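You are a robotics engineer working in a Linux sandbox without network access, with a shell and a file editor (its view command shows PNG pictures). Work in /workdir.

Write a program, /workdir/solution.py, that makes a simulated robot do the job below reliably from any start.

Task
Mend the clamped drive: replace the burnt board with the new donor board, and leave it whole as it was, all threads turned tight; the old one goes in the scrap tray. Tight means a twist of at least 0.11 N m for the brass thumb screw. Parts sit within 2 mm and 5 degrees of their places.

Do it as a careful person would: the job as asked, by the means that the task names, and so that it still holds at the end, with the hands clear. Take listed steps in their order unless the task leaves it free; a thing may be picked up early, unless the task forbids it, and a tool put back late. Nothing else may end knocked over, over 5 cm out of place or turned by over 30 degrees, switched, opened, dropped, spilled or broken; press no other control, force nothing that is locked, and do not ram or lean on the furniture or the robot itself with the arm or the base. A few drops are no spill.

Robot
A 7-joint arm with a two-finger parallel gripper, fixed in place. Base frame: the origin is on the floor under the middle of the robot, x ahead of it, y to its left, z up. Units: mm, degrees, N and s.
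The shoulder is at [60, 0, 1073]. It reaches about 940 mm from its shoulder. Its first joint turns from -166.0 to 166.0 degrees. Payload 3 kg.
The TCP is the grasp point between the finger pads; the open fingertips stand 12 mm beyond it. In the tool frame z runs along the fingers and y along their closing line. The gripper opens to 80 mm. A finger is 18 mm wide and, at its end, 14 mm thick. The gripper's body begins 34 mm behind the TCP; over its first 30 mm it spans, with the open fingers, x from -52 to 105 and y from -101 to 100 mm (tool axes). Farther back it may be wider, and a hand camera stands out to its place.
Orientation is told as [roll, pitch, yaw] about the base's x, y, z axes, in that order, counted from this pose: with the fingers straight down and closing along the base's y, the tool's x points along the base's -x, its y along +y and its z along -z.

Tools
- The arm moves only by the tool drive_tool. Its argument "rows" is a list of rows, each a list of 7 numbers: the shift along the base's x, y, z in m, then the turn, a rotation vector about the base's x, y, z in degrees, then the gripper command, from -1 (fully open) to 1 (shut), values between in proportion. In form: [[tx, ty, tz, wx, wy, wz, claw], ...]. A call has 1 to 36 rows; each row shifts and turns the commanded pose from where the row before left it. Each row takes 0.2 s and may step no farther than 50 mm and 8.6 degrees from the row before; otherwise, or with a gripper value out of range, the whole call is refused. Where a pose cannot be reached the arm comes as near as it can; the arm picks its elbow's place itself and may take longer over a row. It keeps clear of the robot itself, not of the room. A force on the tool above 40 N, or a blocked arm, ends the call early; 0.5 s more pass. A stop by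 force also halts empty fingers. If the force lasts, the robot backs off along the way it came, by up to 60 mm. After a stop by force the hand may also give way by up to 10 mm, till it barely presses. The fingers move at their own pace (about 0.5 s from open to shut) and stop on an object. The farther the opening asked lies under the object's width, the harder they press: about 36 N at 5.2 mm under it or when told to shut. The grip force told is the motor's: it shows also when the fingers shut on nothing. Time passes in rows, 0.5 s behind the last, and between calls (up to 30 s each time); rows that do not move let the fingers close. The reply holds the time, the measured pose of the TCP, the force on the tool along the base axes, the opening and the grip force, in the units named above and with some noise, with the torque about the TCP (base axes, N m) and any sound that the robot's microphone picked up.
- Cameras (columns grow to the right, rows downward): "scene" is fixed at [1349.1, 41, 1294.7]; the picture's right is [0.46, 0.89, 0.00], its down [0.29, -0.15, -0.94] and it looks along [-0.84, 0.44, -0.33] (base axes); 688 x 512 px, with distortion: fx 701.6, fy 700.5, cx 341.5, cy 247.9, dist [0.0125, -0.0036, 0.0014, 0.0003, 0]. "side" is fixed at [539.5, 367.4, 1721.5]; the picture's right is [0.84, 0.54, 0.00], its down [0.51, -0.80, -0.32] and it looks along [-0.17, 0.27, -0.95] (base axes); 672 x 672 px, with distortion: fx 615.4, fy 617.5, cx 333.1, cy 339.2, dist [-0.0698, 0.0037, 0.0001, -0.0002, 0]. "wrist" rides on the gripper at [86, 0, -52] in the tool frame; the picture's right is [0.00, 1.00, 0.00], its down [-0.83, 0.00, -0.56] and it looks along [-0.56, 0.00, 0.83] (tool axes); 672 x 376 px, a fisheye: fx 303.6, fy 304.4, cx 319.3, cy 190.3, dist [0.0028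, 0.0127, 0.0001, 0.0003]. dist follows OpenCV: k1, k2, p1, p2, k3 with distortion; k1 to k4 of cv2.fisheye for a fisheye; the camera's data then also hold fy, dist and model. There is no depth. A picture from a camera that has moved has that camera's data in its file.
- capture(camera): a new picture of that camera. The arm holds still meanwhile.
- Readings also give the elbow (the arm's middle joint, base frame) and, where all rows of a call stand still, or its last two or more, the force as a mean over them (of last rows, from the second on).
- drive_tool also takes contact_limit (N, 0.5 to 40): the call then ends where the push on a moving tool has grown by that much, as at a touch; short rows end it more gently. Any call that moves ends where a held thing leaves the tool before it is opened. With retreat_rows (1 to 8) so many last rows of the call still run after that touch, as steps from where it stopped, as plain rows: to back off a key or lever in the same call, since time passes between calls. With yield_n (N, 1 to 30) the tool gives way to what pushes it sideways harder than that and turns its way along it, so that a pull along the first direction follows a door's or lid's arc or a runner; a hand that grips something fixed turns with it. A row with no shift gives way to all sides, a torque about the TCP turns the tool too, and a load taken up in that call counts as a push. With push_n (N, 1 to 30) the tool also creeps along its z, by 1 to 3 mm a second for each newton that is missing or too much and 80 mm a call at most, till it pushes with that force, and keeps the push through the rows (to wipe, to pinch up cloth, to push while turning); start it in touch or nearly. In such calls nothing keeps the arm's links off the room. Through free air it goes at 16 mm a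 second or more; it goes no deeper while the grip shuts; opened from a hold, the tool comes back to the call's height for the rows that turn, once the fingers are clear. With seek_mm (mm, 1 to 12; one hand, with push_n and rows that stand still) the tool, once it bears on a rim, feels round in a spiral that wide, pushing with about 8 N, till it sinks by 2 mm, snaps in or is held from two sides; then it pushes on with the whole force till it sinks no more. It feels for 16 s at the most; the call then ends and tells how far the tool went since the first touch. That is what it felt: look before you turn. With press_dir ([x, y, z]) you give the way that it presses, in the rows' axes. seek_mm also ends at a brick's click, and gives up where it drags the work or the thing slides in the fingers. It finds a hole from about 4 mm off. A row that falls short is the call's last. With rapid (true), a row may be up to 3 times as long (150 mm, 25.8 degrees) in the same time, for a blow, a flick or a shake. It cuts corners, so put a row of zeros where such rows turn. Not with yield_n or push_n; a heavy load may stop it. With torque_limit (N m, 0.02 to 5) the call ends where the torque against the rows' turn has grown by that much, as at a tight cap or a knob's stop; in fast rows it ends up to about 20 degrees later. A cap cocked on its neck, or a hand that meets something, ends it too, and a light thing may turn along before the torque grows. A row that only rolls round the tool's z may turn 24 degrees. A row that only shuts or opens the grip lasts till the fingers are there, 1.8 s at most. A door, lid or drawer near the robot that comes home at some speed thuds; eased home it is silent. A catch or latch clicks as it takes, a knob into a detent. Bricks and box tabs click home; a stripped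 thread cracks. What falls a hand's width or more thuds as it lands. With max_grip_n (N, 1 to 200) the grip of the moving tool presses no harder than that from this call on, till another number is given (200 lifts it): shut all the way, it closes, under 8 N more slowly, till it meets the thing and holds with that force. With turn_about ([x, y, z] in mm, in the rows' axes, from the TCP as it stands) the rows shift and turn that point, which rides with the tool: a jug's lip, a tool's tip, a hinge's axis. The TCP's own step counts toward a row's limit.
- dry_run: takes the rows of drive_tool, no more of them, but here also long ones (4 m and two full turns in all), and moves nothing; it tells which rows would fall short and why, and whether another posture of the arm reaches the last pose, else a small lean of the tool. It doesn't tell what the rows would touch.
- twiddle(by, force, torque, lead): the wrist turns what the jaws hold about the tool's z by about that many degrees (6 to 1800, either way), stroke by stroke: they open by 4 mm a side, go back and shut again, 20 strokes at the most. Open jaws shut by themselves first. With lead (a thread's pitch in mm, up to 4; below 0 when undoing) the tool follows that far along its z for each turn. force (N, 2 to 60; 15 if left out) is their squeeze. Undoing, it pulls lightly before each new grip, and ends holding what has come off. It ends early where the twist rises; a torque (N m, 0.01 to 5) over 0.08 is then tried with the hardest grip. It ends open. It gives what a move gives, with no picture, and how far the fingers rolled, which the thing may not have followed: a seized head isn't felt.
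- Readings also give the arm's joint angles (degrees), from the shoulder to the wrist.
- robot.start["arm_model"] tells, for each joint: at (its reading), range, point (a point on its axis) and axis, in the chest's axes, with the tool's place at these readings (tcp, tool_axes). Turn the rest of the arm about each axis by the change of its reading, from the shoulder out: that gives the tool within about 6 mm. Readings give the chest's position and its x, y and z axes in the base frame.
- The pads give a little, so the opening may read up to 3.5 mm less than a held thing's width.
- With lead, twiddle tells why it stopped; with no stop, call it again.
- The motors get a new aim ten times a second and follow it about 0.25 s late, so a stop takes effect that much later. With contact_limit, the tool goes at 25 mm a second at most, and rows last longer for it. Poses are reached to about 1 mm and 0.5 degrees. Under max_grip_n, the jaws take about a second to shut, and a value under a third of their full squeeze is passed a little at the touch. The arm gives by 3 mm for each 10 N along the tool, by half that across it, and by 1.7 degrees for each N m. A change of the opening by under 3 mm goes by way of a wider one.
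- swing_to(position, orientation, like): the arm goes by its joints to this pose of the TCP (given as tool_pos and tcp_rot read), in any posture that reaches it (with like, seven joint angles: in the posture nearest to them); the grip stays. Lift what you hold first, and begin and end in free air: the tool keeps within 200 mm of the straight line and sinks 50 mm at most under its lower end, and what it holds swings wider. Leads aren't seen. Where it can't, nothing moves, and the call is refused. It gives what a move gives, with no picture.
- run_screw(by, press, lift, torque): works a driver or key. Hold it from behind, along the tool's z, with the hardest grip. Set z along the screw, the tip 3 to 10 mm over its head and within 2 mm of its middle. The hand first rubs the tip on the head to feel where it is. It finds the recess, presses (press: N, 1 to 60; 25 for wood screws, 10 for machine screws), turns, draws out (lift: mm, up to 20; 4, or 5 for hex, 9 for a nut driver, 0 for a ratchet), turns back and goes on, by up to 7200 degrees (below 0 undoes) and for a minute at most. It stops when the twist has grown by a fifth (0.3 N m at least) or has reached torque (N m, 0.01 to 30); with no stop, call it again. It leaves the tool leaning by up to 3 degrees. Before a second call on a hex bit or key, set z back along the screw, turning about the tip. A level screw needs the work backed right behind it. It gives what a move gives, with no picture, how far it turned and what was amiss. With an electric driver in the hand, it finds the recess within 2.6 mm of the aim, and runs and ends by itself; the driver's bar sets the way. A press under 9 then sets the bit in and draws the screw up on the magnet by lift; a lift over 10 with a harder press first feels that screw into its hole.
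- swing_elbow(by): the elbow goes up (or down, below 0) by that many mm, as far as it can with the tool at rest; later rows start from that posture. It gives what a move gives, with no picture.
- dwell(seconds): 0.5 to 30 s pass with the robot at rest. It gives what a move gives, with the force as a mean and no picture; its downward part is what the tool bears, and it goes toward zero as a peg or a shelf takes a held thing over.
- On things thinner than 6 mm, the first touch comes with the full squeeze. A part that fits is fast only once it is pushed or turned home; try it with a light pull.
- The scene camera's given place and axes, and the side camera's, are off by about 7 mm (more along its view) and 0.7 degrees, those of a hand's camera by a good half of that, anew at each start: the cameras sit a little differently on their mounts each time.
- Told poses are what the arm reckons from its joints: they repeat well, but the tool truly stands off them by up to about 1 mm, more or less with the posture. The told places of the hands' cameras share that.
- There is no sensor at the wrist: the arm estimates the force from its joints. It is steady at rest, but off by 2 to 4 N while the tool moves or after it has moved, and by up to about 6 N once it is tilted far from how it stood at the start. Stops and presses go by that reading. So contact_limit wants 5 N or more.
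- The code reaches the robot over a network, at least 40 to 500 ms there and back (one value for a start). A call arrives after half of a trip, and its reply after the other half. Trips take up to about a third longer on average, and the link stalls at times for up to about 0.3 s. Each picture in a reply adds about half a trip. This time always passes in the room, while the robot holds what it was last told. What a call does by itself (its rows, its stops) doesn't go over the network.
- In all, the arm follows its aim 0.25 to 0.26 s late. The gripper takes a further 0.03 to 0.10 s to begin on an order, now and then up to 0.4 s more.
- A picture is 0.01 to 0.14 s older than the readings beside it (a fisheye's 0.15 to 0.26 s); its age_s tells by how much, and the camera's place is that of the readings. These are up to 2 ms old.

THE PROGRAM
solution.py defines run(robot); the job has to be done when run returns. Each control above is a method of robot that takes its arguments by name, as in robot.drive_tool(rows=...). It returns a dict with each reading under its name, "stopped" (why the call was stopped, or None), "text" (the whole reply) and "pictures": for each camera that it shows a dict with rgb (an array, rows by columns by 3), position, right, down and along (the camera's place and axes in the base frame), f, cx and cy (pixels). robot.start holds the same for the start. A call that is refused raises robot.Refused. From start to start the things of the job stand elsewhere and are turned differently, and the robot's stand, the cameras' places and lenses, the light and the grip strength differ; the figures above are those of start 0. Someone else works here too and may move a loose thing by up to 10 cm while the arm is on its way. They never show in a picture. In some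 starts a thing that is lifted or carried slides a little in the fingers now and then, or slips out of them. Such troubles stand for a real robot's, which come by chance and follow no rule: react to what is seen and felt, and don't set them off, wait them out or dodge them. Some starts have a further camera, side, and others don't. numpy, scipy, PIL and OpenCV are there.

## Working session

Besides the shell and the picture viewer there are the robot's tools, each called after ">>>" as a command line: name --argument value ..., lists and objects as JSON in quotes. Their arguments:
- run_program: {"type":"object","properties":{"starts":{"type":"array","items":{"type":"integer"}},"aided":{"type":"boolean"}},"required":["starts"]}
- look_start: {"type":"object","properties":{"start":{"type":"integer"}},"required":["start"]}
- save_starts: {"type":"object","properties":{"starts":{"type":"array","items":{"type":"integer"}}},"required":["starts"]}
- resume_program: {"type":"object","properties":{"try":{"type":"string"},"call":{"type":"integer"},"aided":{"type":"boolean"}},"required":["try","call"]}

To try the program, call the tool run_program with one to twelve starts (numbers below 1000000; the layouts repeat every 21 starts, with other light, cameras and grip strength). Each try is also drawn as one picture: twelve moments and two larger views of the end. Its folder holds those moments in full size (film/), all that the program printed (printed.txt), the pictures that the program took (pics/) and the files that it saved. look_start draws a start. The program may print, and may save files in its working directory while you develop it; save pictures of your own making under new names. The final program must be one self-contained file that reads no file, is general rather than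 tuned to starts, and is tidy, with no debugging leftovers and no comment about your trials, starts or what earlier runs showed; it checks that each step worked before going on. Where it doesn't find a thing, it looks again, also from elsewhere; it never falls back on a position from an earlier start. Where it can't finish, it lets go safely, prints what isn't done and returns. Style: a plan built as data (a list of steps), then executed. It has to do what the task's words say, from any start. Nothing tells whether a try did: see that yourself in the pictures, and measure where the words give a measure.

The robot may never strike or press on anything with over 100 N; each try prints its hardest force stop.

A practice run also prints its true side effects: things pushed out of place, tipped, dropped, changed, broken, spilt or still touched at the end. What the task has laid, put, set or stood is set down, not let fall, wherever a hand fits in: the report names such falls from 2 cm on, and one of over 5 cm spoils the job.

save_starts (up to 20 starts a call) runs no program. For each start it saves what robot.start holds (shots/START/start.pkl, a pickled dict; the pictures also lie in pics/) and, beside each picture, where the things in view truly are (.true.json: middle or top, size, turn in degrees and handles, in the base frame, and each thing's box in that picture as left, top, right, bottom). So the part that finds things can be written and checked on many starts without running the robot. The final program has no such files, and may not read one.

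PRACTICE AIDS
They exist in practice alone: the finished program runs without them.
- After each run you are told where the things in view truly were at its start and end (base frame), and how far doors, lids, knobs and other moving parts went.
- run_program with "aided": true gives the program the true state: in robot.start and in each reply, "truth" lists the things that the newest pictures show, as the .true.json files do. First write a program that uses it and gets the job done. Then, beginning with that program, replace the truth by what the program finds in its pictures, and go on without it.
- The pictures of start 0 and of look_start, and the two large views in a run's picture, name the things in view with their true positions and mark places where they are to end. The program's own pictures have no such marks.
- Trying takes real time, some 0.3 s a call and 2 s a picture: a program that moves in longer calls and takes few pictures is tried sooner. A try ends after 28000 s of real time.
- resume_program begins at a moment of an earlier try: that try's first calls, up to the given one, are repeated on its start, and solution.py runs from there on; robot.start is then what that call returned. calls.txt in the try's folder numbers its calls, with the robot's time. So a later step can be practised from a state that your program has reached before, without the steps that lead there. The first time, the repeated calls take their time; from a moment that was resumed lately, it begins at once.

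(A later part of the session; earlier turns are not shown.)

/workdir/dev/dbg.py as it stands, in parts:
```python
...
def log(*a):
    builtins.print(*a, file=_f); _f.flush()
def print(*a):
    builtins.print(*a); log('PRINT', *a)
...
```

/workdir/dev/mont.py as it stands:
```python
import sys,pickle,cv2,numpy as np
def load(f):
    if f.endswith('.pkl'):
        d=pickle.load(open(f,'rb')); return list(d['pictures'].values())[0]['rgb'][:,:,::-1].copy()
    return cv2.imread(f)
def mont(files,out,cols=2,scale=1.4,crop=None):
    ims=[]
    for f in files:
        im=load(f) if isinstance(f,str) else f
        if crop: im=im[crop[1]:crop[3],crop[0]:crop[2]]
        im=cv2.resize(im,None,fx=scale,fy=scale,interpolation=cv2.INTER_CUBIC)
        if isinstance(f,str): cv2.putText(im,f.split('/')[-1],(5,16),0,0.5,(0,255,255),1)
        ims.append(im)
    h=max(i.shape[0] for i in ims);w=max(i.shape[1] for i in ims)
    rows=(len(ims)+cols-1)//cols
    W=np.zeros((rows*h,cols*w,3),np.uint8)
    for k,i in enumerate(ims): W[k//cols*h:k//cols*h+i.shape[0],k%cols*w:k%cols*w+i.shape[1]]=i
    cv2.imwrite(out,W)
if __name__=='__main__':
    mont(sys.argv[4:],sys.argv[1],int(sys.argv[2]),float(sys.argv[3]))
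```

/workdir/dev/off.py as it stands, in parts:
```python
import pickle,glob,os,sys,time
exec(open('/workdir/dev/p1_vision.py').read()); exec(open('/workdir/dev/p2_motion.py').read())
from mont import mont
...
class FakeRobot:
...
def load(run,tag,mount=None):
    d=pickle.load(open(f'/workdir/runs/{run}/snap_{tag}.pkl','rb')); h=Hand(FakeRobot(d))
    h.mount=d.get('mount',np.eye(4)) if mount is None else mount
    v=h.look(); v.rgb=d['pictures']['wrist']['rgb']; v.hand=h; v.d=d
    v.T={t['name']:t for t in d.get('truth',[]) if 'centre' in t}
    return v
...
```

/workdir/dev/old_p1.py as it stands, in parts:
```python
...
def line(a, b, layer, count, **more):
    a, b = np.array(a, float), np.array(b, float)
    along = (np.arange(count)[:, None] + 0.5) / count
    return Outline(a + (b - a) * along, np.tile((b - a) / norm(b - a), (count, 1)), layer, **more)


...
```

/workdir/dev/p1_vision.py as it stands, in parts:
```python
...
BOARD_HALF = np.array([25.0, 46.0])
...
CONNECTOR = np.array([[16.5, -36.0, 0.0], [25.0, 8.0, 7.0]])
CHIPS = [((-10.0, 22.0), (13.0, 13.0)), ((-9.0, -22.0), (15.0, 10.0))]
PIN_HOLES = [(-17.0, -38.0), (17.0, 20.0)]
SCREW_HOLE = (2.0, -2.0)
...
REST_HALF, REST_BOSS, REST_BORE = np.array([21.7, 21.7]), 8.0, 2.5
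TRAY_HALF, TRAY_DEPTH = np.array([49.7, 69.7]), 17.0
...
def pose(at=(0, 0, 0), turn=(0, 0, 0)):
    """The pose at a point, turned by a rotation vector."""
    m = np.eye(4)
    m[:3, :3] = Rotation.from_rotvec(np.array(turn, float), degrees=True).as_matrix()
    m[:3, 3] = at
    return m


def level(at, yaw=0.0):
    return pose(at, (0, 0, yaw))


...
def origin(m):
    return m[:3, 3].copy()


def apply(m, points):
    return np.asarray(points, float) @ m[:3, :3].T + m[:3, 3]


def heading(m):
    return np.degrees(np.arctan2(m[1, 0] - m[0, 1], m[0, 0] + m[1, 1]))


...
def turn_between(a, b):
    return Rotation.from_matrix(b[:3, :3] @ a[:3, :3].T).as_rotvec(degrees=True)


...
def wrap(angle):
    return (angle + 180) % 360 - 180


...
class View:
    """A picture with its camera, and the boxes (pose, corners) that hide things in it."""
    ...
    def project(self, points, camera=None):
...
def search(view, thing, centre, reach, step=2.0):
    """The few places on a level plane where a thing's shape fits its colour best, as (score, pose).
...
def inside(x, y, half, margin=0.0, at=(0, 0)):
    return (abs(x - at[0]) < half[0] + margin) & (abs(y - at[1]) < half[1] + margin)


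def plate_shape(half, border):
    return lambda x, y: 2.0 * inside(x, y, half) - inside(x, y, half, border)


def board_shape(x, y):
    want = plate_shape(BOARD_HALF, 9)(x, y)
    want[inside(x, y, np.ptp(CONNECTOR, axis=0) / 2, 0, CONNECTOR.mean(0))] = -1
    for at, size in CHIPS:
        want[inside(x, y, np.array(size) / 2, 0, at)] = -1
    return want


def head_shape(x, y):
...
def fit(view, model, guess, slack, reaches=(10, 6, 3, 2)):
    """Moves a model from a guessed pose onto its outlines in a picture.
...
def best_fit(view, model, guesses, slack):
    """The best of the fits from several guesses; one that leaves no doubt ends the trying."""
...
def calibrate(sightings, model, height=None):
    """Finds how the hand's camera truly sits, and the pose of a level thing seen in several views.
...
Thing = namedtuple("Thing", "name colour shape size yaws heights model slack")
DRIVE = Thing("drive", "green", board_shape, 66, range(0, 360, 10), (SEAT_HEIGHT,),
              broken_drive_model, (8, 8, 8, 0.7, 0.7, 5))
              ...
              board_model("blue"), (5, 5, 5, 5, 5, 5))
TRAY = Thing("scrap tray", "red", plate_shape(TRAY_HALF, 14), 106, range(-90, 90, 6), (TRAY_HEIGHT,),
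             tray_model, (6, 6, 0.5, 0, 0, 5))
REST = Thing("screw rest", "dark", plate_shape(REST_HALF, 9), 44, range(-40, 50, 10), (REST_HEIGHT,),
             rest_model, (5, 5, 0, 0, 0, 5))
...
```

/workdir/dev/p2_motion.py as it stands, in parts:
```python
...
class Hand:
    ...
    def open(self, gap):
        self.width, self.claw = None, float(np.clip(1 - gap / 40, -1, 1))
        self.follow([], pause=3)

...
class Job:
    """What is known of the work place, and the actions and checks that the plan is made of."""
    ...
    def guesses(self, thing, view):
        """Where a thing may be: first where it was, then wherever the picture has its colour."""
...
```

View /workdir/pics/m.png

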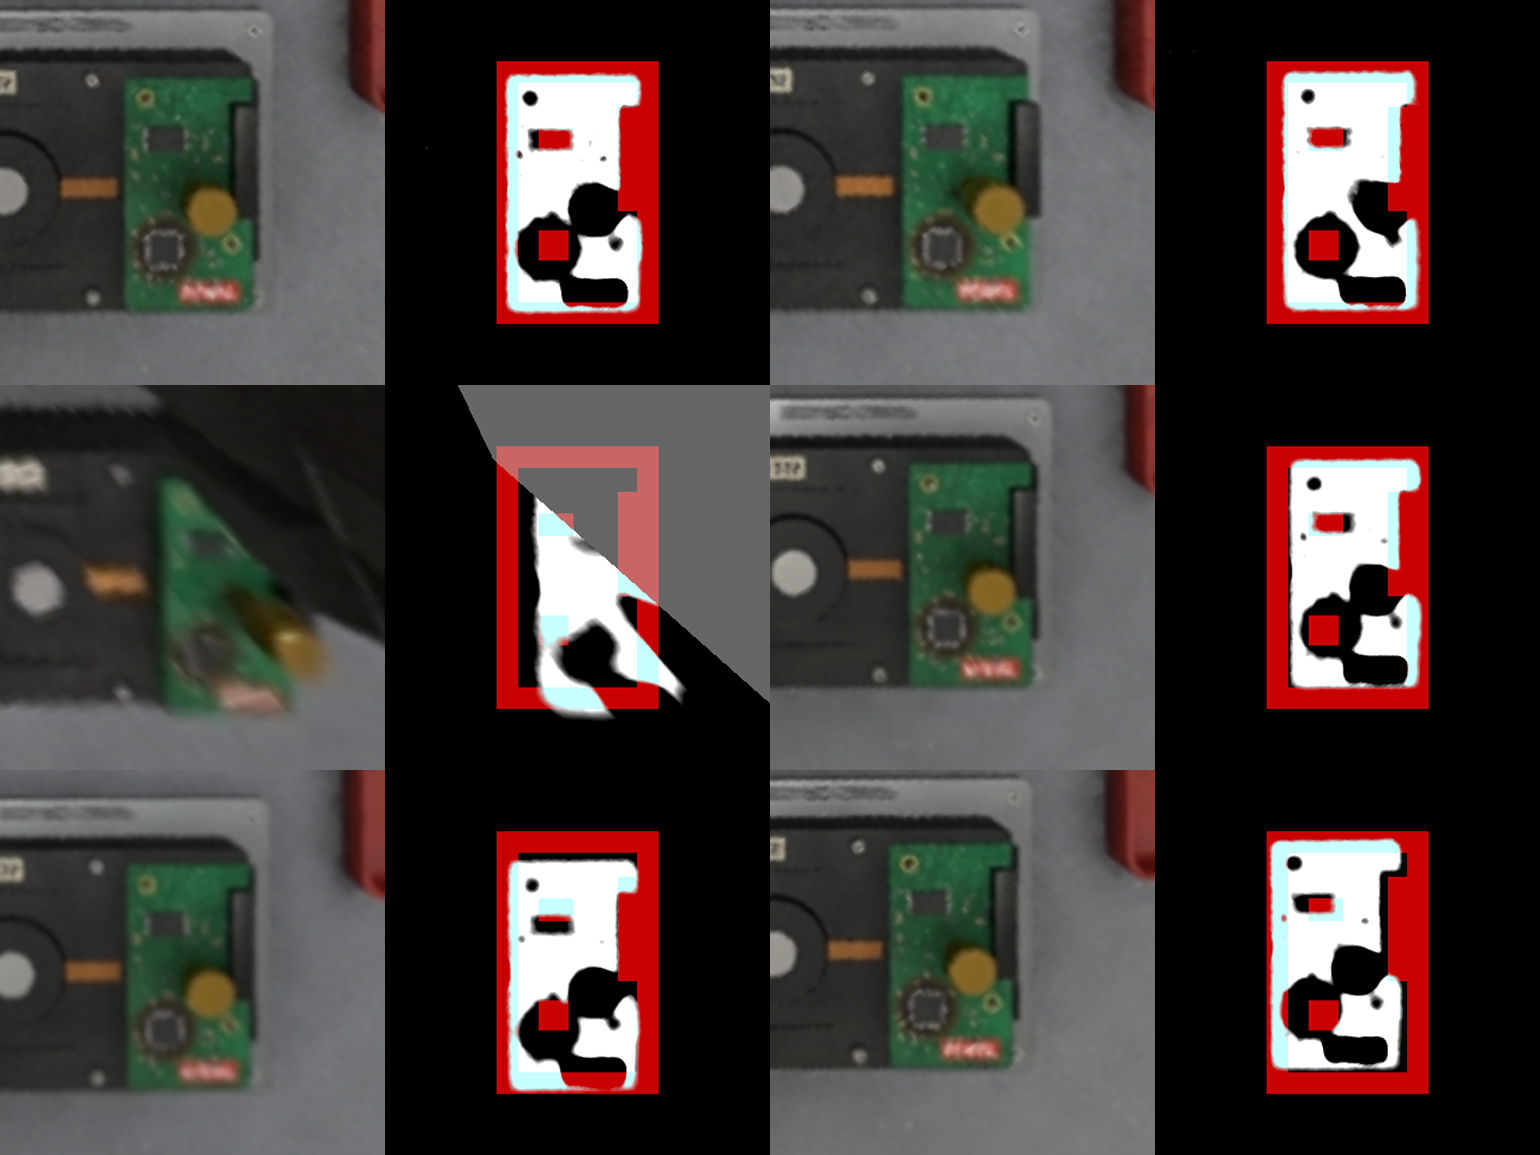

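```bash
cd /workdir/dev; python - <<'E'
s=open('p1_vision.py').read()
s=s.replace('''def plate_shape(half, border):
    return lambda x, y: 2.0 * inside(x, y, half) - inside(x, y, half, border)


def board_shape(x, y):
    want = plate_shape(BOARD_HALF, 9)(x, y)
    want[inside(x, y, np.ptp(CONNECTOR, axis=0) / 2, 0, CONNECTOR.mean(0))] = -1
    for at, size in CHIPS:
        want[inside(x, y, np.array(size) / 2, 0, at)] = -1
    return want
''','''def plate_shape(half, border):
    """A rectangle with a border round it; the gap between them allows for an error of scale."""
    return lambda x, y: 1.0 * inside(x, y, half) + inside(x, y, half, 3) - inside(x, y, half, 3 + border)


def board_shape(x, y):
    want = plate_shape(BOARD_HALF, 9)(x, y)
    for areas, value in ((BOARD_PRINT, 0), (BOARD_PARTS, -1)):
        for at, half in areas:
            want[inside(x, y, half, 0, at)] = value
    return want
''')
s=s.replace('''CHIPS = [((-10.0, 22.0), (13.0, 13.0)), ((-9.0, -22.0), (15.0, 10.0))]
''','''BOARD_PARTS = [((-10, 22), (6, 6)), ((-9, -22), (6, 4)), ((22, -14), (3, 20))]    # middle, half size
BOARD_PRINT = [((-10, 22), (12, 12)), ((9, 40), (13, 5)), ((20, -14), (6, 23))]
''')
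s=s.replace("board_shape, 66,","board_shape, 70,").replace("plate_shape(TRAY_HALF, 14), 106","plate_shape(TRAY_HALF, 12), 108").replace("plate_shape(REST_HALF, 9), 44","plate_shape(REST_HALF, 8), 46")
open('p1_vision.py','w').write(s)
E
cat > t14.py <<'E'
exec(open('off.py').read())
import json
# leads from the start pictures
for st in range(20):
    S=pickle.load(open(f'/workdir/shots/{st}/start.pkl','rb'))
    T={}
    for f in glob.glob(f'/workdir/shots/{st}/pics/*.true.json'):
        j=json.load(open(f)); j=j if isinstance(j,list) else j.get('things',j)
        for t in j:
            if 'centre' in t: T[t['name']]=t
    c=np.array(T['burnt board']['centre'])
    hits=sorted([(s,cam,a) for cam,p in S['pictures'].items() for s,a in search(View(p),DRIVE,(0,0,785.6),950,step=4) if 300<norm(a[:2,3])<980],key=lambda h:-h[0])
    print(st,[(round(float(s),2),cam[:2],round(norm(a[:2,3]-c[:2])),round(wrap(heading(a)))) for s,cam,a in hits[:5]])
E
python t14.py
cat > t15.py <<'E'
exec(open('off.py').read())
for f in sorted(glob.glob('/workdir/runs/01[0-4]_*/snap_*.pkl')):
    run,tag=f.split('/')[-2],f.split('snap_')[1][:-4]
    d=pickle.load(open(f,'rb'))
    if 'wrist' not in d.get('pictures',{}) or d['tool_pos'][2]<980: continue
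    v=load(run,tag,np.eye(4))
    if 'burnt board' not in v.T or abs(v.T['burnt board']['centre'][2]-790.5)>1 or abs(v.T.get('brass thumb screw',{'centre':[0,0,0]})['centre'][2]-795)>1: continue
    out=[]
    for mat in (750,725,775):
        J=Job(FakeRobot(v.d)); J.hand=v.hand; J.mat=mat
        r=best_fit(v,DRIVE.model,J.guesses(DRIVE,v),DRIVE.slack)
        out.append('%.2f %s'%(r.quality, '' if r.pose is None else round(norm(r.pose[:2,3]-v.T['burnt board']['centre'][:2]))))
    print(run,tag,out)
E
python t15.py
```

```text
0 [(0.77, 'wr', 1, 0), (0.64, 'si', 3, 0), (0.47, 'sc', 27, 0), (0.38, 'si', 731, 0), (0.31, 'si', 308, -180)]
1 [(0.75, 'wr', 4, 0), (0.54, 'si', 7, 0), (0.49, 'si', 709, 0), (0.43, 'sc', 9, -10), (0.35, 'sc', 593, 0)]
2 [(0.77, 'si', 10, 0), (0.52, 'wr', 15, 0), (0.45, 'sc', 55, 50), (0.34, 'si', 308, -180), (0.29, 'si', 593, -150)]
3 [(0.81, 'si', 11, 0), (0.69, 'sc', 17, 0), (0.52, 'wr', 40, -90), (0.42, 'sc', 635, -90), (0.36, 'si', 309, -180)]
4 [(0.83, 'wr', 4, 0), (0.83, 'si', 9, 0), (0.78, 'sc', 11, 0), (0.34, 'si', 315, -180), (0.26, 'sc', 341, 0)]
5 [(0.72, 'wr', 1, 0), (0.64, 'sc', 11, 0), (0.58, 'si', 7, 0), (0.4, 'wr', 364, 10), (0.36, 'sc', 643, -90)]
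6 [(0.8, 'si', 9, 0), (0.64, 'sc', 7, 0), (0.6, 'wr', 9, 0), (0.46, 'si', 357, -160), (0.38, 'sc', 654, 70)]
7 [(0.85, 'si', 8, 0), (0.58, 'wr', 8, 0), (0.41, 'sc', 15, -10), (0.34, 'si', 324, -180), (0.31, 'sc', 640, 80)]
8 [(0.6, 'si', 7, 0), (0.58, 'sc', 15, 0), (0.45, 'wr', 47, 130), (0.42, 'sc', 655, 70), (0.33, 'si', 741, 0)]
9 [(0.73, 'wr', 3, 0), (0.71, 'si', 6, 0), (0.65, 'sc', 9, 0), (0.38, 'sc', 655, 70), (0.36, 'sc', 661, -180)]
10 [(0.77, 'si', 7, 0), (0.56, 'wr', 6, -10), (0.44, 'sc', 15, -10), (0.31, 'si', 321, -180), (0.24, 'sc', 596, -180)]
11 [(0.82, 'si', 3, 0), (0.61, 'sc', 18, 0), (0.52, 'wr', 31, -90), (0.42, 'sc', 665, 90), (0.34, 'si', 318, -180)]
12 [(0.83, 'si', 5, 0), (0.74, 'wr', 7, 0), (0.42, 'sc', 56, -90), (0.35, 'sc', 53, 90), (0.32, 'sc', 709, -180)]
13 [(0.8, 'si', 3, 0), (0.63, 'sc', 13, -10), (0.37, 'sc', 618, -90), (0.35, 'sc', 647, 70), (0.33, 'si', 599, 0)]
14 [(0.73, 'wr', 7, 0), (0.61, 'si', 9, 0), (0.54, 'sc', 8, 0), (0.52, 'si', 741, 0), (0.31, 'si', 328, 0)]
15 [(0.84, 'si', 7, 0), (0.63, 'wr', 13, 0), (0.39, 'sc', 38, 50), (0.33, 'si', 314, -180), (0.29, 'sc', 530, 90)]
16 [(0.66, 'si', 6, 0), (0.63, 'sc', 15, 0), (0.6, 'wr', 43, -90), (0.35, 'sc', 668, 90), (0.32, 'sc', 679, 70)]
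17 [(0.82, 'si', 1, 0), (0.59, 'si', 359, 10), (0.53, 'sc', 4, 0), (0.49, 'wr', 3, 0), (0.48, 'si', 323, 10)]
18 [(0.79, 'wr', 9, 0), (0.49, 'sc', 35, -10), (0.48, 'si', 3, 0), (0.32, 'sc', 543, -90), (0.29, 'si', 312, -180)]
19 [(0.76, 'si', 15, 0), (0.74, 'wr', 11, 0), (0.63, 'sc', 37, 0), (0.38, 'sc', 598, 70), (0.35, 'si', 319, -180)]
010_start1 over ['0.91 4', '0.91 4', '0.91 3']
010_start2 over ['0.92 8', '0.09 33', '0.97 9']
010_start3 over ['0.91 3', '0.91 3', '0.91 3']
010_start4 over ['0.91 6', '0.91 5', '0.91 6']
010_start5 over ['0.91 2', '0.91 2', '0.91 1']
010_start9 over ['0.91 4', '0.91 3', '0.91 4']
011_start10 over ['0.98 7', '0.97 6', '1.00 7']
011_start11 over ['0.97 2', '0.94 2', '0.97 3']
011_start12 over ['0.92 1', '0.91 1', '0.95 2']
011_start13 over ['0.91 5', '0.91 5', '0.91 5']
011_start14 over ['0.91 1', '0.91 1', '0.91 2']
011_start6 over ['0.91 5', '0.91 6', '0.92 5']
011_start7 over ['0.95 7', '0.94 7', '0.95 8']
011_start8 over ['0.90 8', '0.91 8', '0.90 8']
012_start1 002 ['0.98 4', '0.94 4', '1.00 4']
012_start1 004 ['0.94 4', '0.91 5', '0.97 4']
013_start1 002 ['0.98 4', '0.97 4', '1.00 4']
013_start1 004 ['0.92 4', '0.91 5', '0.94 4']
013_start2 003 ['1.00 9', '0.10 5', '1.00 9']
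013_start2 005 ['1.00 9', '0.14 34', '1.00 9']
013_start2 007 ['0.95 8', '0.92 8', '0.98 9']
014_start10 003 ['1.00 7', '1.00 7', '1.00 7']
014_start10 005 ['1.00 6', '1.00 6', '1.00 6']
014_start13 003 ['0.91 4', '0.91 4', '0.92 4']
014_start13 005 ['0.91 5', '0.91 5', '0.92 5']
014_start2 003 ['1.00 9', '0.09 4', '1.00 9']
014_start2 005 ['1.00 9', '0.13 329', '1.00 9']
014_start2 007 ['0.97 9', '0.04 323', '1.00 9']
014_start2 011 ['0.07 759', '0.10 768', '0.07 405']
014_start2 013 ['1.00 9', '0.08 4', '1.00 9']
014_start2 015 ['0.05 755', '0.02 764', '0.02 748']
014_start2 019 ['1.00 9', '0.05 6', '1.00 9']
014_start2 021 ['0.13 15', '0.14 622', '0.88 11']
014_start2 023 ['0.05 415', '0.09 323', '0.26 686']
014_start2 027 ['1.00 9', '0.13 30', '1.00 9']
014_start2 029 ['0.74 2', '0.09 317', '0.68 20']
014_start2 031 ['0.92 8', '0.91 8', '0.95 9']
014_start3 002 ['0.95 3', '0.94 3', '0.98 3']
014_start3 004 ['0.92 3', '0.91 3', '0.95 3']
014_start6 002 ['0.95 5', '0.95 5', '0.95 5']
014_start6 004 ['0.92 5', '0.91 5', '0.95 5']
```

```bash
cd /workdir/runs; for s in 2 3 6 10 13; do echo == $s; grep -E "^SEAT|^GRIP|MOUNT" 014_start$s/log.txt; done; grep -E "HOLD|MOUNT|MARK" 013_start2/log.txt | cut -c1-170
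```

```text
== 2
SEAT [494.23 585.52 787.8 ] -0.06669385232817955
GRIP 90 -1.5 [496.1 583.  808.6] [-4.1, -8.5, 3.8]
GRIP 90 1.5 [496.1 582.9 809. ] [-2.7, -4.2, 2.3]
GRIP 0 -1.5 [497.4 583.2 809.3] [-2.5, -1.9, 1.0]
GRIP 0 1.5 [497.2 583.4 809.2] [6.7, 1.6, 1.5]
GRIP -90 -1.5 [496.2 582.9 809.1] [1.4, 2.8, 0.5]
GRIP -90 1.5 [497.1 583.1 808.8] [-2.2, -6.5, 1.5]
== 3
SEAT [443.25 684.67 786.5 ] -0.02940578884518973
GRIP 90 -1.5 [445.9 683.  807.6] [-3.5, -2.3, 2.2]
GRIP 90 1.5 [446.1 682.6 807.8] [0.2, 3.9, 2.3]
GRIP 0 -1.5 [446.8 682.6 807.1] [-0.6, -0.2, -0.4]
GRIP 0 1.5 [446.6 682.6 808. ] [5.5, 3.0, 0.3]
GRIP -90 -1.5 [444.8 682.9 807.4] [0.2, 6.7, -0.3]
GRIP -90 1.5 [445.3 682.6 807.5] [-1.0, 1.8, 0.3]
== 6
SEAT [444.13 635.93 788.2 ] -0.05969283307744763
GRIP 90 -1.5 [446.  633.2 808.5] [-1.2, -5.4, 0.8]
GRIP 90 1.5 [446.4 633.4 809.4] [-1.0, -3.0, 0.6]
GRIP 0 -1.5 [446.8 633.9 808.9] [-0.4, -0.2, 0.3]
GRIP 0 1.5 [447.  633.6 809.8] [4.8, 2.4, -0.9]
GRIP -90 -1.5 [445.9 633.4 809.7] [0.9, 2.4, 0.1]
GRIP -90 1.5 [447.3 633.5 809.6] [-1.8, -8.2, 0.1]
== 10
SEAT [443.23 636.16 786.6 ] -0.1058985159421846
GRIP 90 -1.5 [445.9 633.4 807.6] [0.9, -9.1, 4.3]
GRIP 90 1.5 [445.2 633.4 807.9] [0.5, -6.0, 2.9]
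GRIP 0 -1.5 [445.9 633.6 807.9] [-1.0, -5.6, 0.8]
GRIP 0 1.5 [445.6 634.4 807.3] [4.2, 1.4, 1.7]
GRIP -90 -1.5 [444.8 633.  808.2] [-0.3, -0.8, 2.8]
GRIP -90 1.5 [445.7 633.3 807. ] [-1.4, -7.6, 2.7]
== 13
SEAT [395.96 684.15 787.7 ] -0.19823416751301723
GRIP 90 -1.5 [398.2 682.6 808.9] [-1.3, -3.4, 1.5]
GRIP 90 1.5 [398.6 682.6 809.1] [0.8, 3.1, -0.8]
GRIP 0 -1.5 [396.9 682.2 808.6] [-5.9, -1.1, 2.2]
GRIP 0 1.5 [396.6 682.  808.6] [-4.7, -1.5, 2.8]
GRIP -90 -1.5 [397.4 682.6 809.1] [-1.1, 6.5, 0.8]
GRIP -90 1.5 [398.4 682.8 808.8] [-0.3, 5.2, 0.3]
      MOUNT [-1.8   1.26 14.07] [0.06 0.35 0.02] seat [494.21 585.52 787.8 ] y-0.1 t0.0
      MARK_DRIVE [ 0.28 -0.46 -0.  ]
      HOLD thumb screw True [-0.15  1.09 -2.11] [0.   0.29 0.12] at [428.55 441.18 797.29] y89.4 t0.4 true [429.0, 441.0, 797.0] y-5 t0
      HOLD thumb screw True [-0.08  1.09 -2.03] [0.   0.52 0.02] at [429.56 440.23 781.97] y89.9 t0.5 true [431.0, 440.0, 782.0] y-4 t0
      HOLD burnt board True [-0.25  1.03 -7.9 ] [-89.94  -0.02   0.18] at [624.78 490.65 799.9 ] y-0.6 t0.2 true [625.0, 490.0, 800.0] y-1 t0
      HOLD donor board True [ 0.52  1.55 -8.08] [-90.16   0.46   0.21] at [493.8  584.91 804.51] y-0.2 t0.3 true [495.0, 585.0, 804.0] y0 t0
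      MARK_DRIVE [ 0.27 -0.65 -0.  ]
      HOLD donor board True [ 0.79  0.9  -7.99] [-90.22   0.51   0.11] at [494.75 584.78 798.11] y-0.1 t0.2 true [495.0, 584.0, 798.0] y0 t0
      MARK_DRIVE [ 0.72 -0.36 -0.  ]
      MARK_DRIVE [0.12 0.01 0.  ]
      MARK_DRIVE [-0.22 -0.07  0.  ]
      HOLD thumb screw True [ 0.22  1.14 -1.67] [0.34 0.19 0.25] at [495.03 582.76 809.83] y89.9 t0.3 true [496.0, 582.0, 810.0] y-4 t0
      MARK_DRIVE [ 0.06 -0.34 -0.  ]
      HOLD thumb screw True [ 0.27  1.39 -1.48] [0.34 0.34 0.14] at [496.46 583.37 804.41] y89.9 t0.2 true [497.0, 583.0, 804.0] y-4 t0
      MARK_DRIVE [ 0.04 -0.21 -0.  ]
      MARK_DRIVE [ 0.32 -0.33 -0.  ]
      MARK_DRIVE [ 0.18 -0.51 -0.  ]
```

```bash
cd /workdir/dev; cat > t16.py <<'E'
exec(open('off.py').read())
import re
GR={2:(497.3,583.0),3:(446.7,682.8),10:(445.8,633.3),13:(396.8,682.7),6:(446.9,633.4)}
for st in (2,3,6,10,13):
    run=f'014_start{st}'; L=open(f'/workdir/runs/{run}/log.txt').read()
    seat=np.array(re.search(r'SEAT \[(.*?)\] (\S+)',L).group(1).split(),float)
    V=[(int(a),int(b),int(c)) for a,b,c in re.findall(r'VIEW (\d+) (\S+) (\S+)',L)]
    M=[int(a) for a in re.findall(r'(\d+) LOOK look<measure_drive',L)]
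    V=[(m,h,t) for m,(h,t) in zip(M,((240,0),(80,-65),(80,65),(90,0),(45,0)))]+V
    S=[]
    for n,h,t in V:
        v=load(run,'%03d'%n,load(run,'%03d'%V[-1][0]).hand.mount); f=fit(v,DRIVE.model,level(seat),(3,3,3,0.7,0.7,2)); S.append((v,f.pose))
    if st==2: print({k:x for k,x in v.d['pictures']['wrist'].items() if k!='rgb'})
    def cal(idx,name):
        m,at,miss=calibrate([S[i] for i in idx],DRIVE.model,seat[2]); sc=apply(at,(2,-2,0))
        print(st,name,'mount',origin(m),turn_between(np.eye(4),m),'grip-vision',np.array(GR[st])-sc[:2],'miss %.2f'%miss); return m,at
    cal(range(5),'orig ')
    cal([0,5,7,9,14],'+-110')
    m,at=cal(range(len(S)),'all  ')
    for (n,h,t),(v,p) in zip(V,S):
        v.camera=v.told@m; f=fit(v,DRIVE.model,at,(2,2,0,0,0,0.5),(3,2)); print('     ',h,t,origin(f.pose)[:2]-origin(at)[:2],'%.2f'%(heading(f.pose)-heading(at)),v.d['joint angles'],v.d['pictures']['wrist'].get('age_s'))
E
python t16.py
```

```text
{'position': array([575.9, 615.4, 930.1]), 'right': array([ 0.34, -0.94, -0.  ]), 'down': array([-0.78, -0.28,  0.56]), 'along': array([-0.53, -0.19, -0.83]), 'f': 303.6, 'cx': 319.3, 'cy': 190.3, 'fy': 304.4, 'dist': array([0.  , 0.01, 0.  , 0.  ]), 'model': 'fisheye', 'age_s': 0.193}
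2 orig  mount [-1.5   1.36 14.02] [ 0.09  0.23 -0.02] grip-vision [ 1.07 -0.52] miss 0.21
2 +-110 mount [-1.73  1.46 13.82] [ 0.08  0.24 -0.06] grip-vision [ 0.92 -0.5 ] miss 0.21
2 all   mount [-1.72  1.48 13.91] [0.1  0.24 0.1 ] grip-vision [ 0.98 -0.54] miss 0.26
      240 0 [-0.01 -0.04] -0.01 [36.5, 21.2, 13.5, 95.8, -5.3, 63.8, -39.0] 0.194
      80 -65 [ 0.11 -0.04] 0.08 [50.6, 42.8, 3.1, 83.8, -2.9, 53.3, 29.4] 0.166
      80 65 [-0.19  0.18] -0.04 [33.8, 48.0, 26.3, 80.7, -23.7, 56.7, -90.1] 0.195
      90 0 [-0.06  0.11] 0.08 [42.7, 44.7, 14.0, 81.1, -11.7, 55.7, -31.1] 0.173
      45 0 [ 0.11 -0.03] 0.04 [43.3, 49.0, 13.4, 80.6, -12.6, 51.9, -30.6] 0.189
      45 -110 [ 0.1  -0.05] -0.05 [57.9, 48.8, -5.9, 80.7, 6.0, 50.8, 70.4] 0.176
      45 -55 [-0.13  0.06] 0.05 [50.2, 48.8, 4.2, 80.5, -4.3, 50.9, 20.9] 0.166
      45 0 [ 0.09 -0.04] 0.02 [42.5, 49.8, 14.4, 80.3, -14.2, 51.7, -29.2] 0.169
      45 55 [ 0.05 -0.02] -0.07 [35.2, 51.6, 24.1, 80.3, -23.6, 52.9, -79.2] 0.183
      45 110 [ 0.02 -0.03] -0.13 [29.5, 54.8, 32.9, 79.1, -32.8, 55.7, -130.1] 0.186
      45 160 [ 0.07 -0.1 ] -0.09 [24.5, 57.7, 40.3, 78.8, -40.2, 58.2, -177.1] 0.186
      45 55 [ 0.04 -0.04] 0.04 [35.1, 51.7, 24.2, 80.2, -23.2, 52.9, -79.9] 0.184
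      45 -55 [-0.07  0.14] 0.13 [49.8, 48.7, 4.7, 80.7, -4.9, 50.8, 21.2] 0.196
      90 -110 [-0.17  0.01] 0.03 [58.3, 44.6, -6.3, 81.2, 5.6, 54.5, 70.5] 0.166
      90 0 [-0.07 -0.01] 0.04 [42.8, 45.3, 13.9, 81.0, -12.0, 55.1, -30.2] 0.174
      90 110 [-0.1   0.01] -0.11 [29.3, 50.2, 32.9, 79.6, -29.0, 58.7, -132.0] 0.193
3 orig  mount [ 4.33 -0.16 -0.71] [ 0.16  0.01 -0.24] grip-vision [1.45 0.13] miss 0.29
3 +-110 mount [ 4.16 -0.61 -0.42] [0.08 0.01 0.07] grip-vision [1.29 0.14] miss 0.30
3 all   mount [ 4.24 -0.36 -0.58] [0.11 0.01 0.  ] grip-vision [1.39 0.11] miss 0.36
      240 0 [0.   0.04] -0.19 [27.8, 36.2, 39.0, 81.3, -23.2, 70.7, -20.5] 0.219
      80 -65 [0.08 0.11] 0.12 [49.1, 62.2, 21.8, 53.8, -20.7, 67.0, 43.5] 0.195
      80 65 [-0.07  0.16] -0.09 [40.6, 65.9, 39.3, 54.8, -38.0, 69.7, -80.8] 0.196
      90 0 [-0.17 -0.31] 0.07 [44.6, 62.3, 30.3, 55.4, -28.5, 68.7, -18.5] 0.225
      45 0 [ 0.19 -0.25] 0.03 [45.5, 66.0, 29.0, 54.7, -29.2, 65.1, -18.3] 0.21
      45 -110 [0.54 0.09] 0.15 [54.5, 63.1, 11.4, 55.2, -11.5, 62.4, 85.5] 0.208
      45 -55 [-0.01  0.06] -0.03 [50.7, 64.6, 18.9, 54.0, -19.1, 64.1, 32.4] 0.212
      45 0 [-0.06 -0.04] -0.03 [45.9, 66.3, 28.3, 54.2, -28.5, 65.2, -18.9] 0.205
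      45 55 [-0.13 -0.14] -0.09 [43.0, 67.9, 34.4, 54.1, -34.8, 66.3, -72.1] 0.198
      45 110 [-0.42  0.01] -0.18 [41.0, 69.9, 39.6, 53.1, -40.4, 68.3, -125.4] 0.202
      45 160 [-0.2   0.12] -0.12 [38.2, 72.4, 47.0, 52.7, -47.8, 70.4, -173.7] 0.205
      45 55 [ 0.3  -0.22] 0.03 [43.7, 67.9, 33.6, 53.4, -34.0, 66.7, -72.2] 0.195
      45 -55 [-0.   -0.14] 0.11 [50.0, 64.1, 19.9, 55.2, -19.9, 63.6, 33.2] 0.194
      90 -110 [0.39 0.29] 0.14 [54.6, 59.5, 11.6, 55.2, -11.1, 66.3, 85.0] 0.197
      90 0 [ 0. -0.] -0.03 [45.5, 61.9, 28.5, 55.5, -27.2, 68.2, -19.3] 0.197
      90 110 [-0.23  0.27] -0.17 [41.0, 66.4, 40.2, 52.5, -38.7, 72.2, -126.2] 0.22
6 orig  mount [-0.36 -2.19 -1.79] [-0.05 -0.5  -0.38] grip-vision [ 0.78 -0.52] miss 0.29
6 +-110 mount [-0.6  -2.29 -1.82] [-0.06 -0.47 -0.5 ] grip-vision [ 0.65 -0.49] miss 0.32
6 all   mount [-0.5  -2.2  -1.77] [-0.08 -0.49 -0.41] grip-vision [ 0.67 -0.6 ] miss 0.36
      240 0 [ 0.05 -0.06] -0.05 [62.6, 22.7, -8.9, 94.0, 3.9, 63.8, -36.6] 0.257
      80 -65 [ 0.17 -0.03] 0.14 [70.8, 49.8, -16.3, 75.0, 14.4, 57.3, 27.4] 0.258
      80 65 [-0.23  0.13] -0.17 [53.6, 48.2, 7.3, 75.9, -6.7, 56.6, -92.1] 0.249
      90 0 [-0.2  0.1] 0.16 [61.9, 46.8, -4.3, 76.5, 3.7, 56.7, -33.0] 0.26
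      45 0 [ 0.11 -0.28] 0.01 [61.6, 51.6, -3.8, 75.3, 3.7, 53.2, -32.4] 0.255
      45 -110 [ 0.18 -0.04] 0.08 [75.4, 54.3, -23.4, 74.9, 23.0, 55.3, 67.9] 0.241
      45 -55 [-0.09  0.12] 0.17 [69.4, 52.7, -14.6, 75.1, 14.2, 54.0, 16.9] 0.235
      45 0 [ 0.06 -0.16] 0.02 [61.6, 51.5, -3.8, 75.7, 3.7, 52.9, -32.7] 0.249
      45 55 [ 0.43 -0.05] -0.23 [55.0, 51.5, 5.4, 75.9, -5.6, 52.7, -83.4] 0.246
      45 110 [-0.31 -0.28] -0.29 [48.8, 52.6, 14.2, 75.1, -14.3, 54.2, -133.9] 0.239
      45 160 [ 0.07 -0.23] -0.29 [42.0, 54.4, 23.7, 74.8, -23.2, 55.5, -179.8] 0.246
      45 55 [0.28 0.13] 0.04 [54.7, 51.6, 5.6, 75.5, -5.1, 53.1, -83.7] 0.252
      45 -55 [-0.23  0.82] -0.10 [68.4, 52.4, -13.3, 75.2, 13.3, 53.8, 17.5] 0.251
      90 -110 [-0.22  0.02] 0.18 [76.0, 50.2, -24.2, 75.2, 21.5, 59.2, 68.5] 0.232
      90 0 [-0.09  0.23] -0.08 [63.2, 47.3, -6.0, 76.0, 5.1, 57.0, -33.7] 0.237
      90 110 [-0.02 -0.11] -0.06 [49.3, 48.7, 13.4, 75.0, -12.0, 57.7, -135.1] 0.247
10 orig  mount [-1.09  3.01  4.79] [-0.27  0.13 -0.25] grip-vision [ 0.57 -0.85] miss 0.22
10 +-110 mount [-0.69  2.85  4.48] [-0.31  0.05 -0.39] grip-vision [ 0.49 -0.81] miss 0.26
10 all   mount [-0.79  2.88  4.58] [-0.3   0.09 -0.36] grip-vision [ 0.66 -0.79] miss 0.28
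      240 0 [0.08 0.09] 0.04 [32.5, 22.8, 25.8, 96.4, -10.5, 63.3, -28.4] 0.191
      80 -65 [-0.13  0.26] 0.04 [50.2, 47.9, 11.6, 77.4, -10.5, 56.0, 39.3] 0.205
      80 65 [-0.04 -0.17] -0.06 [36.3, 53.8, 32.7, 74.8, -30.1, 60.0, -81.4] 0.177
      90 0 [-0.01  0.16] 0.08 [42.8, 49.3, 22.3, 76.5, -19.6, 57.6, -21.0] 0.201
      45 0 [-0.14 -0.21] 0.03 [43.8, 53.9, 21.1, 75.0, -20.6, 55.1, -20.7] 0.196
      45 -110 [0.27 0.09] -0.11 [57.7, 51.6, 1.7, 75.6, -1.6, 52.7, 79.7] 0.177
      45 -55 [-0.01 -0.1 ] 0.02 [50.8, 52.1, 11.2, 75.7, -11.3, 53.2, 29.6] 0.199
      45 0 [ 0.27 -0.11] 0.04 [44.5, 53.8, 20.5, 74.8, -20.6, 55.1, -20.7] 0.175
      45 55 [-0.18  0.01] -0.06 [38.3, 56.3, 29.5, 74.2, -29.0, 57.0, -72.3] 0.194
      45 110 [-0.03  0.11] -0.10 [33.5, 59.2, 37.3, 73.6, -37.1, 59.4, -123.9] 0.18
      45 160 [-0.07  0.31] -0.08 [29.8, 61.9, 43.8, 73.3, -43.6, 61.6, -171.6] 0.175
      45 55 [ 0.02 -0.03] 0.00 [38.4, 56.2, 29.5, 74.3, -29.3, 57.0, -71.9] 0.196
      45 -55 [-0.07 -0.03] 0.07 [50.8, 52.1, 11.1, 75.8, -10.5, 52.8, 28.9] 0.196
      90 -110 [ 0.2  -0.19] -0.00 [58.1, 47.5, 1.4, 75.6, -1.3, 57.0, 80.0] 0.181
      90 0 [0.04 0.  ] 0.03 [44.3, 49.2, 20.5, 76.0, -18.4, 58.0, -22.1] 0.182
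      90 110 [-0.16 -0.01] -0.09 [33.6, 54.9, 37.4, 73.9, -34.3, 62.3, -124.8] 0.202
13 orig  mount [-2.71  0.55 -2.47] [ 0.31 -0.49  0.05] grip-vision [-1.15  0.56] miss 0.25
13 +-110 mount [-2.73  0.97 -2.53] [ 0.37 -0.4   0.13] grip-vision [-0.61  0.47] miss 0.26
13 all   mount [-2.54  0.87 -2.66] [ 0.37 -0.46  0.17] grip-vision [-0.71  0.55] miss 0.35
      240 0 [ 0.02 -0.09] -0.11 [44.8, 26.3, 19.4, 90.1, -9.3, 64.9, -23.6] 0.206
      80 -65 [0.39 0.34] -0.12 [60.9, 52.6, 5.1, 68.3, -4.8, 59.2, 41.3] 0.203
      80 65 [-0.03 -0.25] -0.13 [47.1, 56.0, 26.4, 67.3, -24.9, 62.0, -80.1] 0.181
      90 0 [0.05 0.14] 0.15 [53.1, 52.8, 16.3, 68.2, -14.9, 60.7, -19.7] 0.207
      45 0 [0.28 0.21] 0.01 [53.7, 57.5, 15.6, 66.7, -15.4, 58.0, -19.1] 0.206
      45 -110 [-0.18  0.12] 0.15 [65.7, 56.0, -2.7, 67.3, 2.6, 56.6, 83.1] 0.204
      45 -55 [-0.29 -0.09] 0.04 [59.3, 56.4, 7.0, 66.7, -6.7, 57.4, 31.9] 0.182
      45 0 [-0.23 -0.06] 0.01 [53.4, 57.3, 16.1, 66.8, -16.0, 58.0, -18.8] 0.194
      45 55 [-0.06  0.18] -0.09 [48.0, 59.3, 24.8, 66.4, -24.6, 59.4, -70.2] 0.182
      45 110 [0.14 0.1 ] -0.18 [43.3, 61.2, 32.7, 66.4, -33.0, 61.0, -122.0] 0.183
      45 160 [ 0.07 -0.17] 0.03 [39.9, 63.8, 39.5, 65.5, -39.3, 63.3, -169.9] 0.195
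      45 55 [ 0.27 -0.22] 0.02 [48.6, 59.1, 23.9, 66.3, -23.6, 59.3, -70.7] 0.201
      45 -55 [0.08 0.1 ] 0.18 [59.8, 56.0, 6.1, 67.5, -5.8, 56.7, 31.6] 0.207
      90 -110 [-0.05 -0.43] -0.01 [66.1, 52.0, -3.2, 67.8, 2.6, 60.5, 83.2] 0.185
      90 0 [-0.07  0.07] -0.00 [53.7, 53.0, 15.7, 67.5, -14.5, 61.4, -19.4] 0.201
      90 110 [-0.15 -0.06] -0.20 [43.6, 57.3, 32.7, 66.0, -30.5, 64.8, -123.1] 0.184
```

```bash
cd /workdir/dev; cat > t17.py <<'E'
exec(open('off.py').read())
import re
GR={2:(497.3,583.0),3:(446.7,682.8),10:(445.8,633.3),13:(396.8,682.7),6:(446.9,633.4)}
ims=[]
for st in (2,3,6,10,13):
    run=f'014_start{st}'; L=open(f'/workdir/runs/{run}/log.txt').read()
    seat=np.array(re.search(r'SEAT \[(.*?)\] (\S+)',L).group(1).split(),float)
    V=[(int(a),int(b),int(c)) for a,b,c in re.findall(r'VIEW (\d+) (\S+) (\S+)',L)]
    out=[]
    for n,h,t in V[:6]:
        v=load(run,'%03d'%n); f=fit(v,standing_screw_model,level(seat+[2,-2,19.2]),(3,3,0,0,0,0)); out.append(origin(f.pose)[:2]-seat[:2]-[2,-2])
    print(st,np.round(out,1).tolist(),'truth-vision board',np.array(v.T['burnt board']['centre'])-seat,'screw',np.array(v.T['brass thumb screw']['centre'])[:2]-seat[:2]-[2,-2],'grip',np.array(GR[st])-seat[:2]-[2,-2])
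    # fingers in the plane z=-12.2 of the hand
    v=load(run,'%03d'%V[2][0]); H=v.hand.pose
    y,x=np.meshgrid(np.arange(-58,58.01,0.1),np.arange(-12,12.01,0.1))
    px=v.project(apply(H,np.dstack([0*x-9,y,x]))).astype(np.float32)
    im=np.clip(cv2.remap(v.layers['rgb'],px[...,0],px[...,1],cv2.INTER_CUBIC)[:,:,::-1]*2,0,255).astype(np.uint8)
    for yy in (-40,40): cv2.line(im,(int((yy+58)*10),0),(int((yy+58)*10),240),(0,255,255),1)
    ims.append(im)
mont(ims,'/workdir/pics/m.png',1,1)
E
python t17.py
```

```text
2 [[-0.2, 0.3], [-0.5, -0.2], [-0.1, -0.6], [0.4, -0.5], [0.8, 0.1], [0.6, 0.3]] truth-vision board [ 0.77 -0.52  2.2 ] screw [ 0.77 -0.52] grip [ 1.07 -0.52]
3 [[0.6, 0.3], [-0.2, 0.1], [-0.2, -0.2], [0.0, -0.3], [-0.1, -0.2], [0.2, 0.1]] truth-vision board [1.75 0.33 3.5 ] screw [1.75 0.33] grip [1.45 0.13]
6 [[0.0, 0.2], [-0.4, -0.1], [0.1, -0.5], [0.8, -0.2], [0.1, -0.3], [0.4, -0.1]] truth-vision board [ 0.87 -0.93  1.8 ] screw [ 0.87 -0.93] grip [ 0.77 -0.53]
10 [[-0.2, -0.2], [-0.1, -0.7], [0.4, -0.6], [0.1, 0.1], [0.0, 0.4], [-0.3, 0.5]] truth-vision board [ 1.77 -1.16  3.4 ] screw [ 1.77 -1.16] grip [ 0.57 -0.86]
13 [[-1.1, 0.2], [-1.1, -0.7], [-0.5, -0.8], [0.3, 0.1], [0.3, 0.6], [-0.3, 0.5]] truth-vision board [-0.96  0.85  2.3 ] screw [-0.96  0.85] grip [-1.16  0.55]
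```

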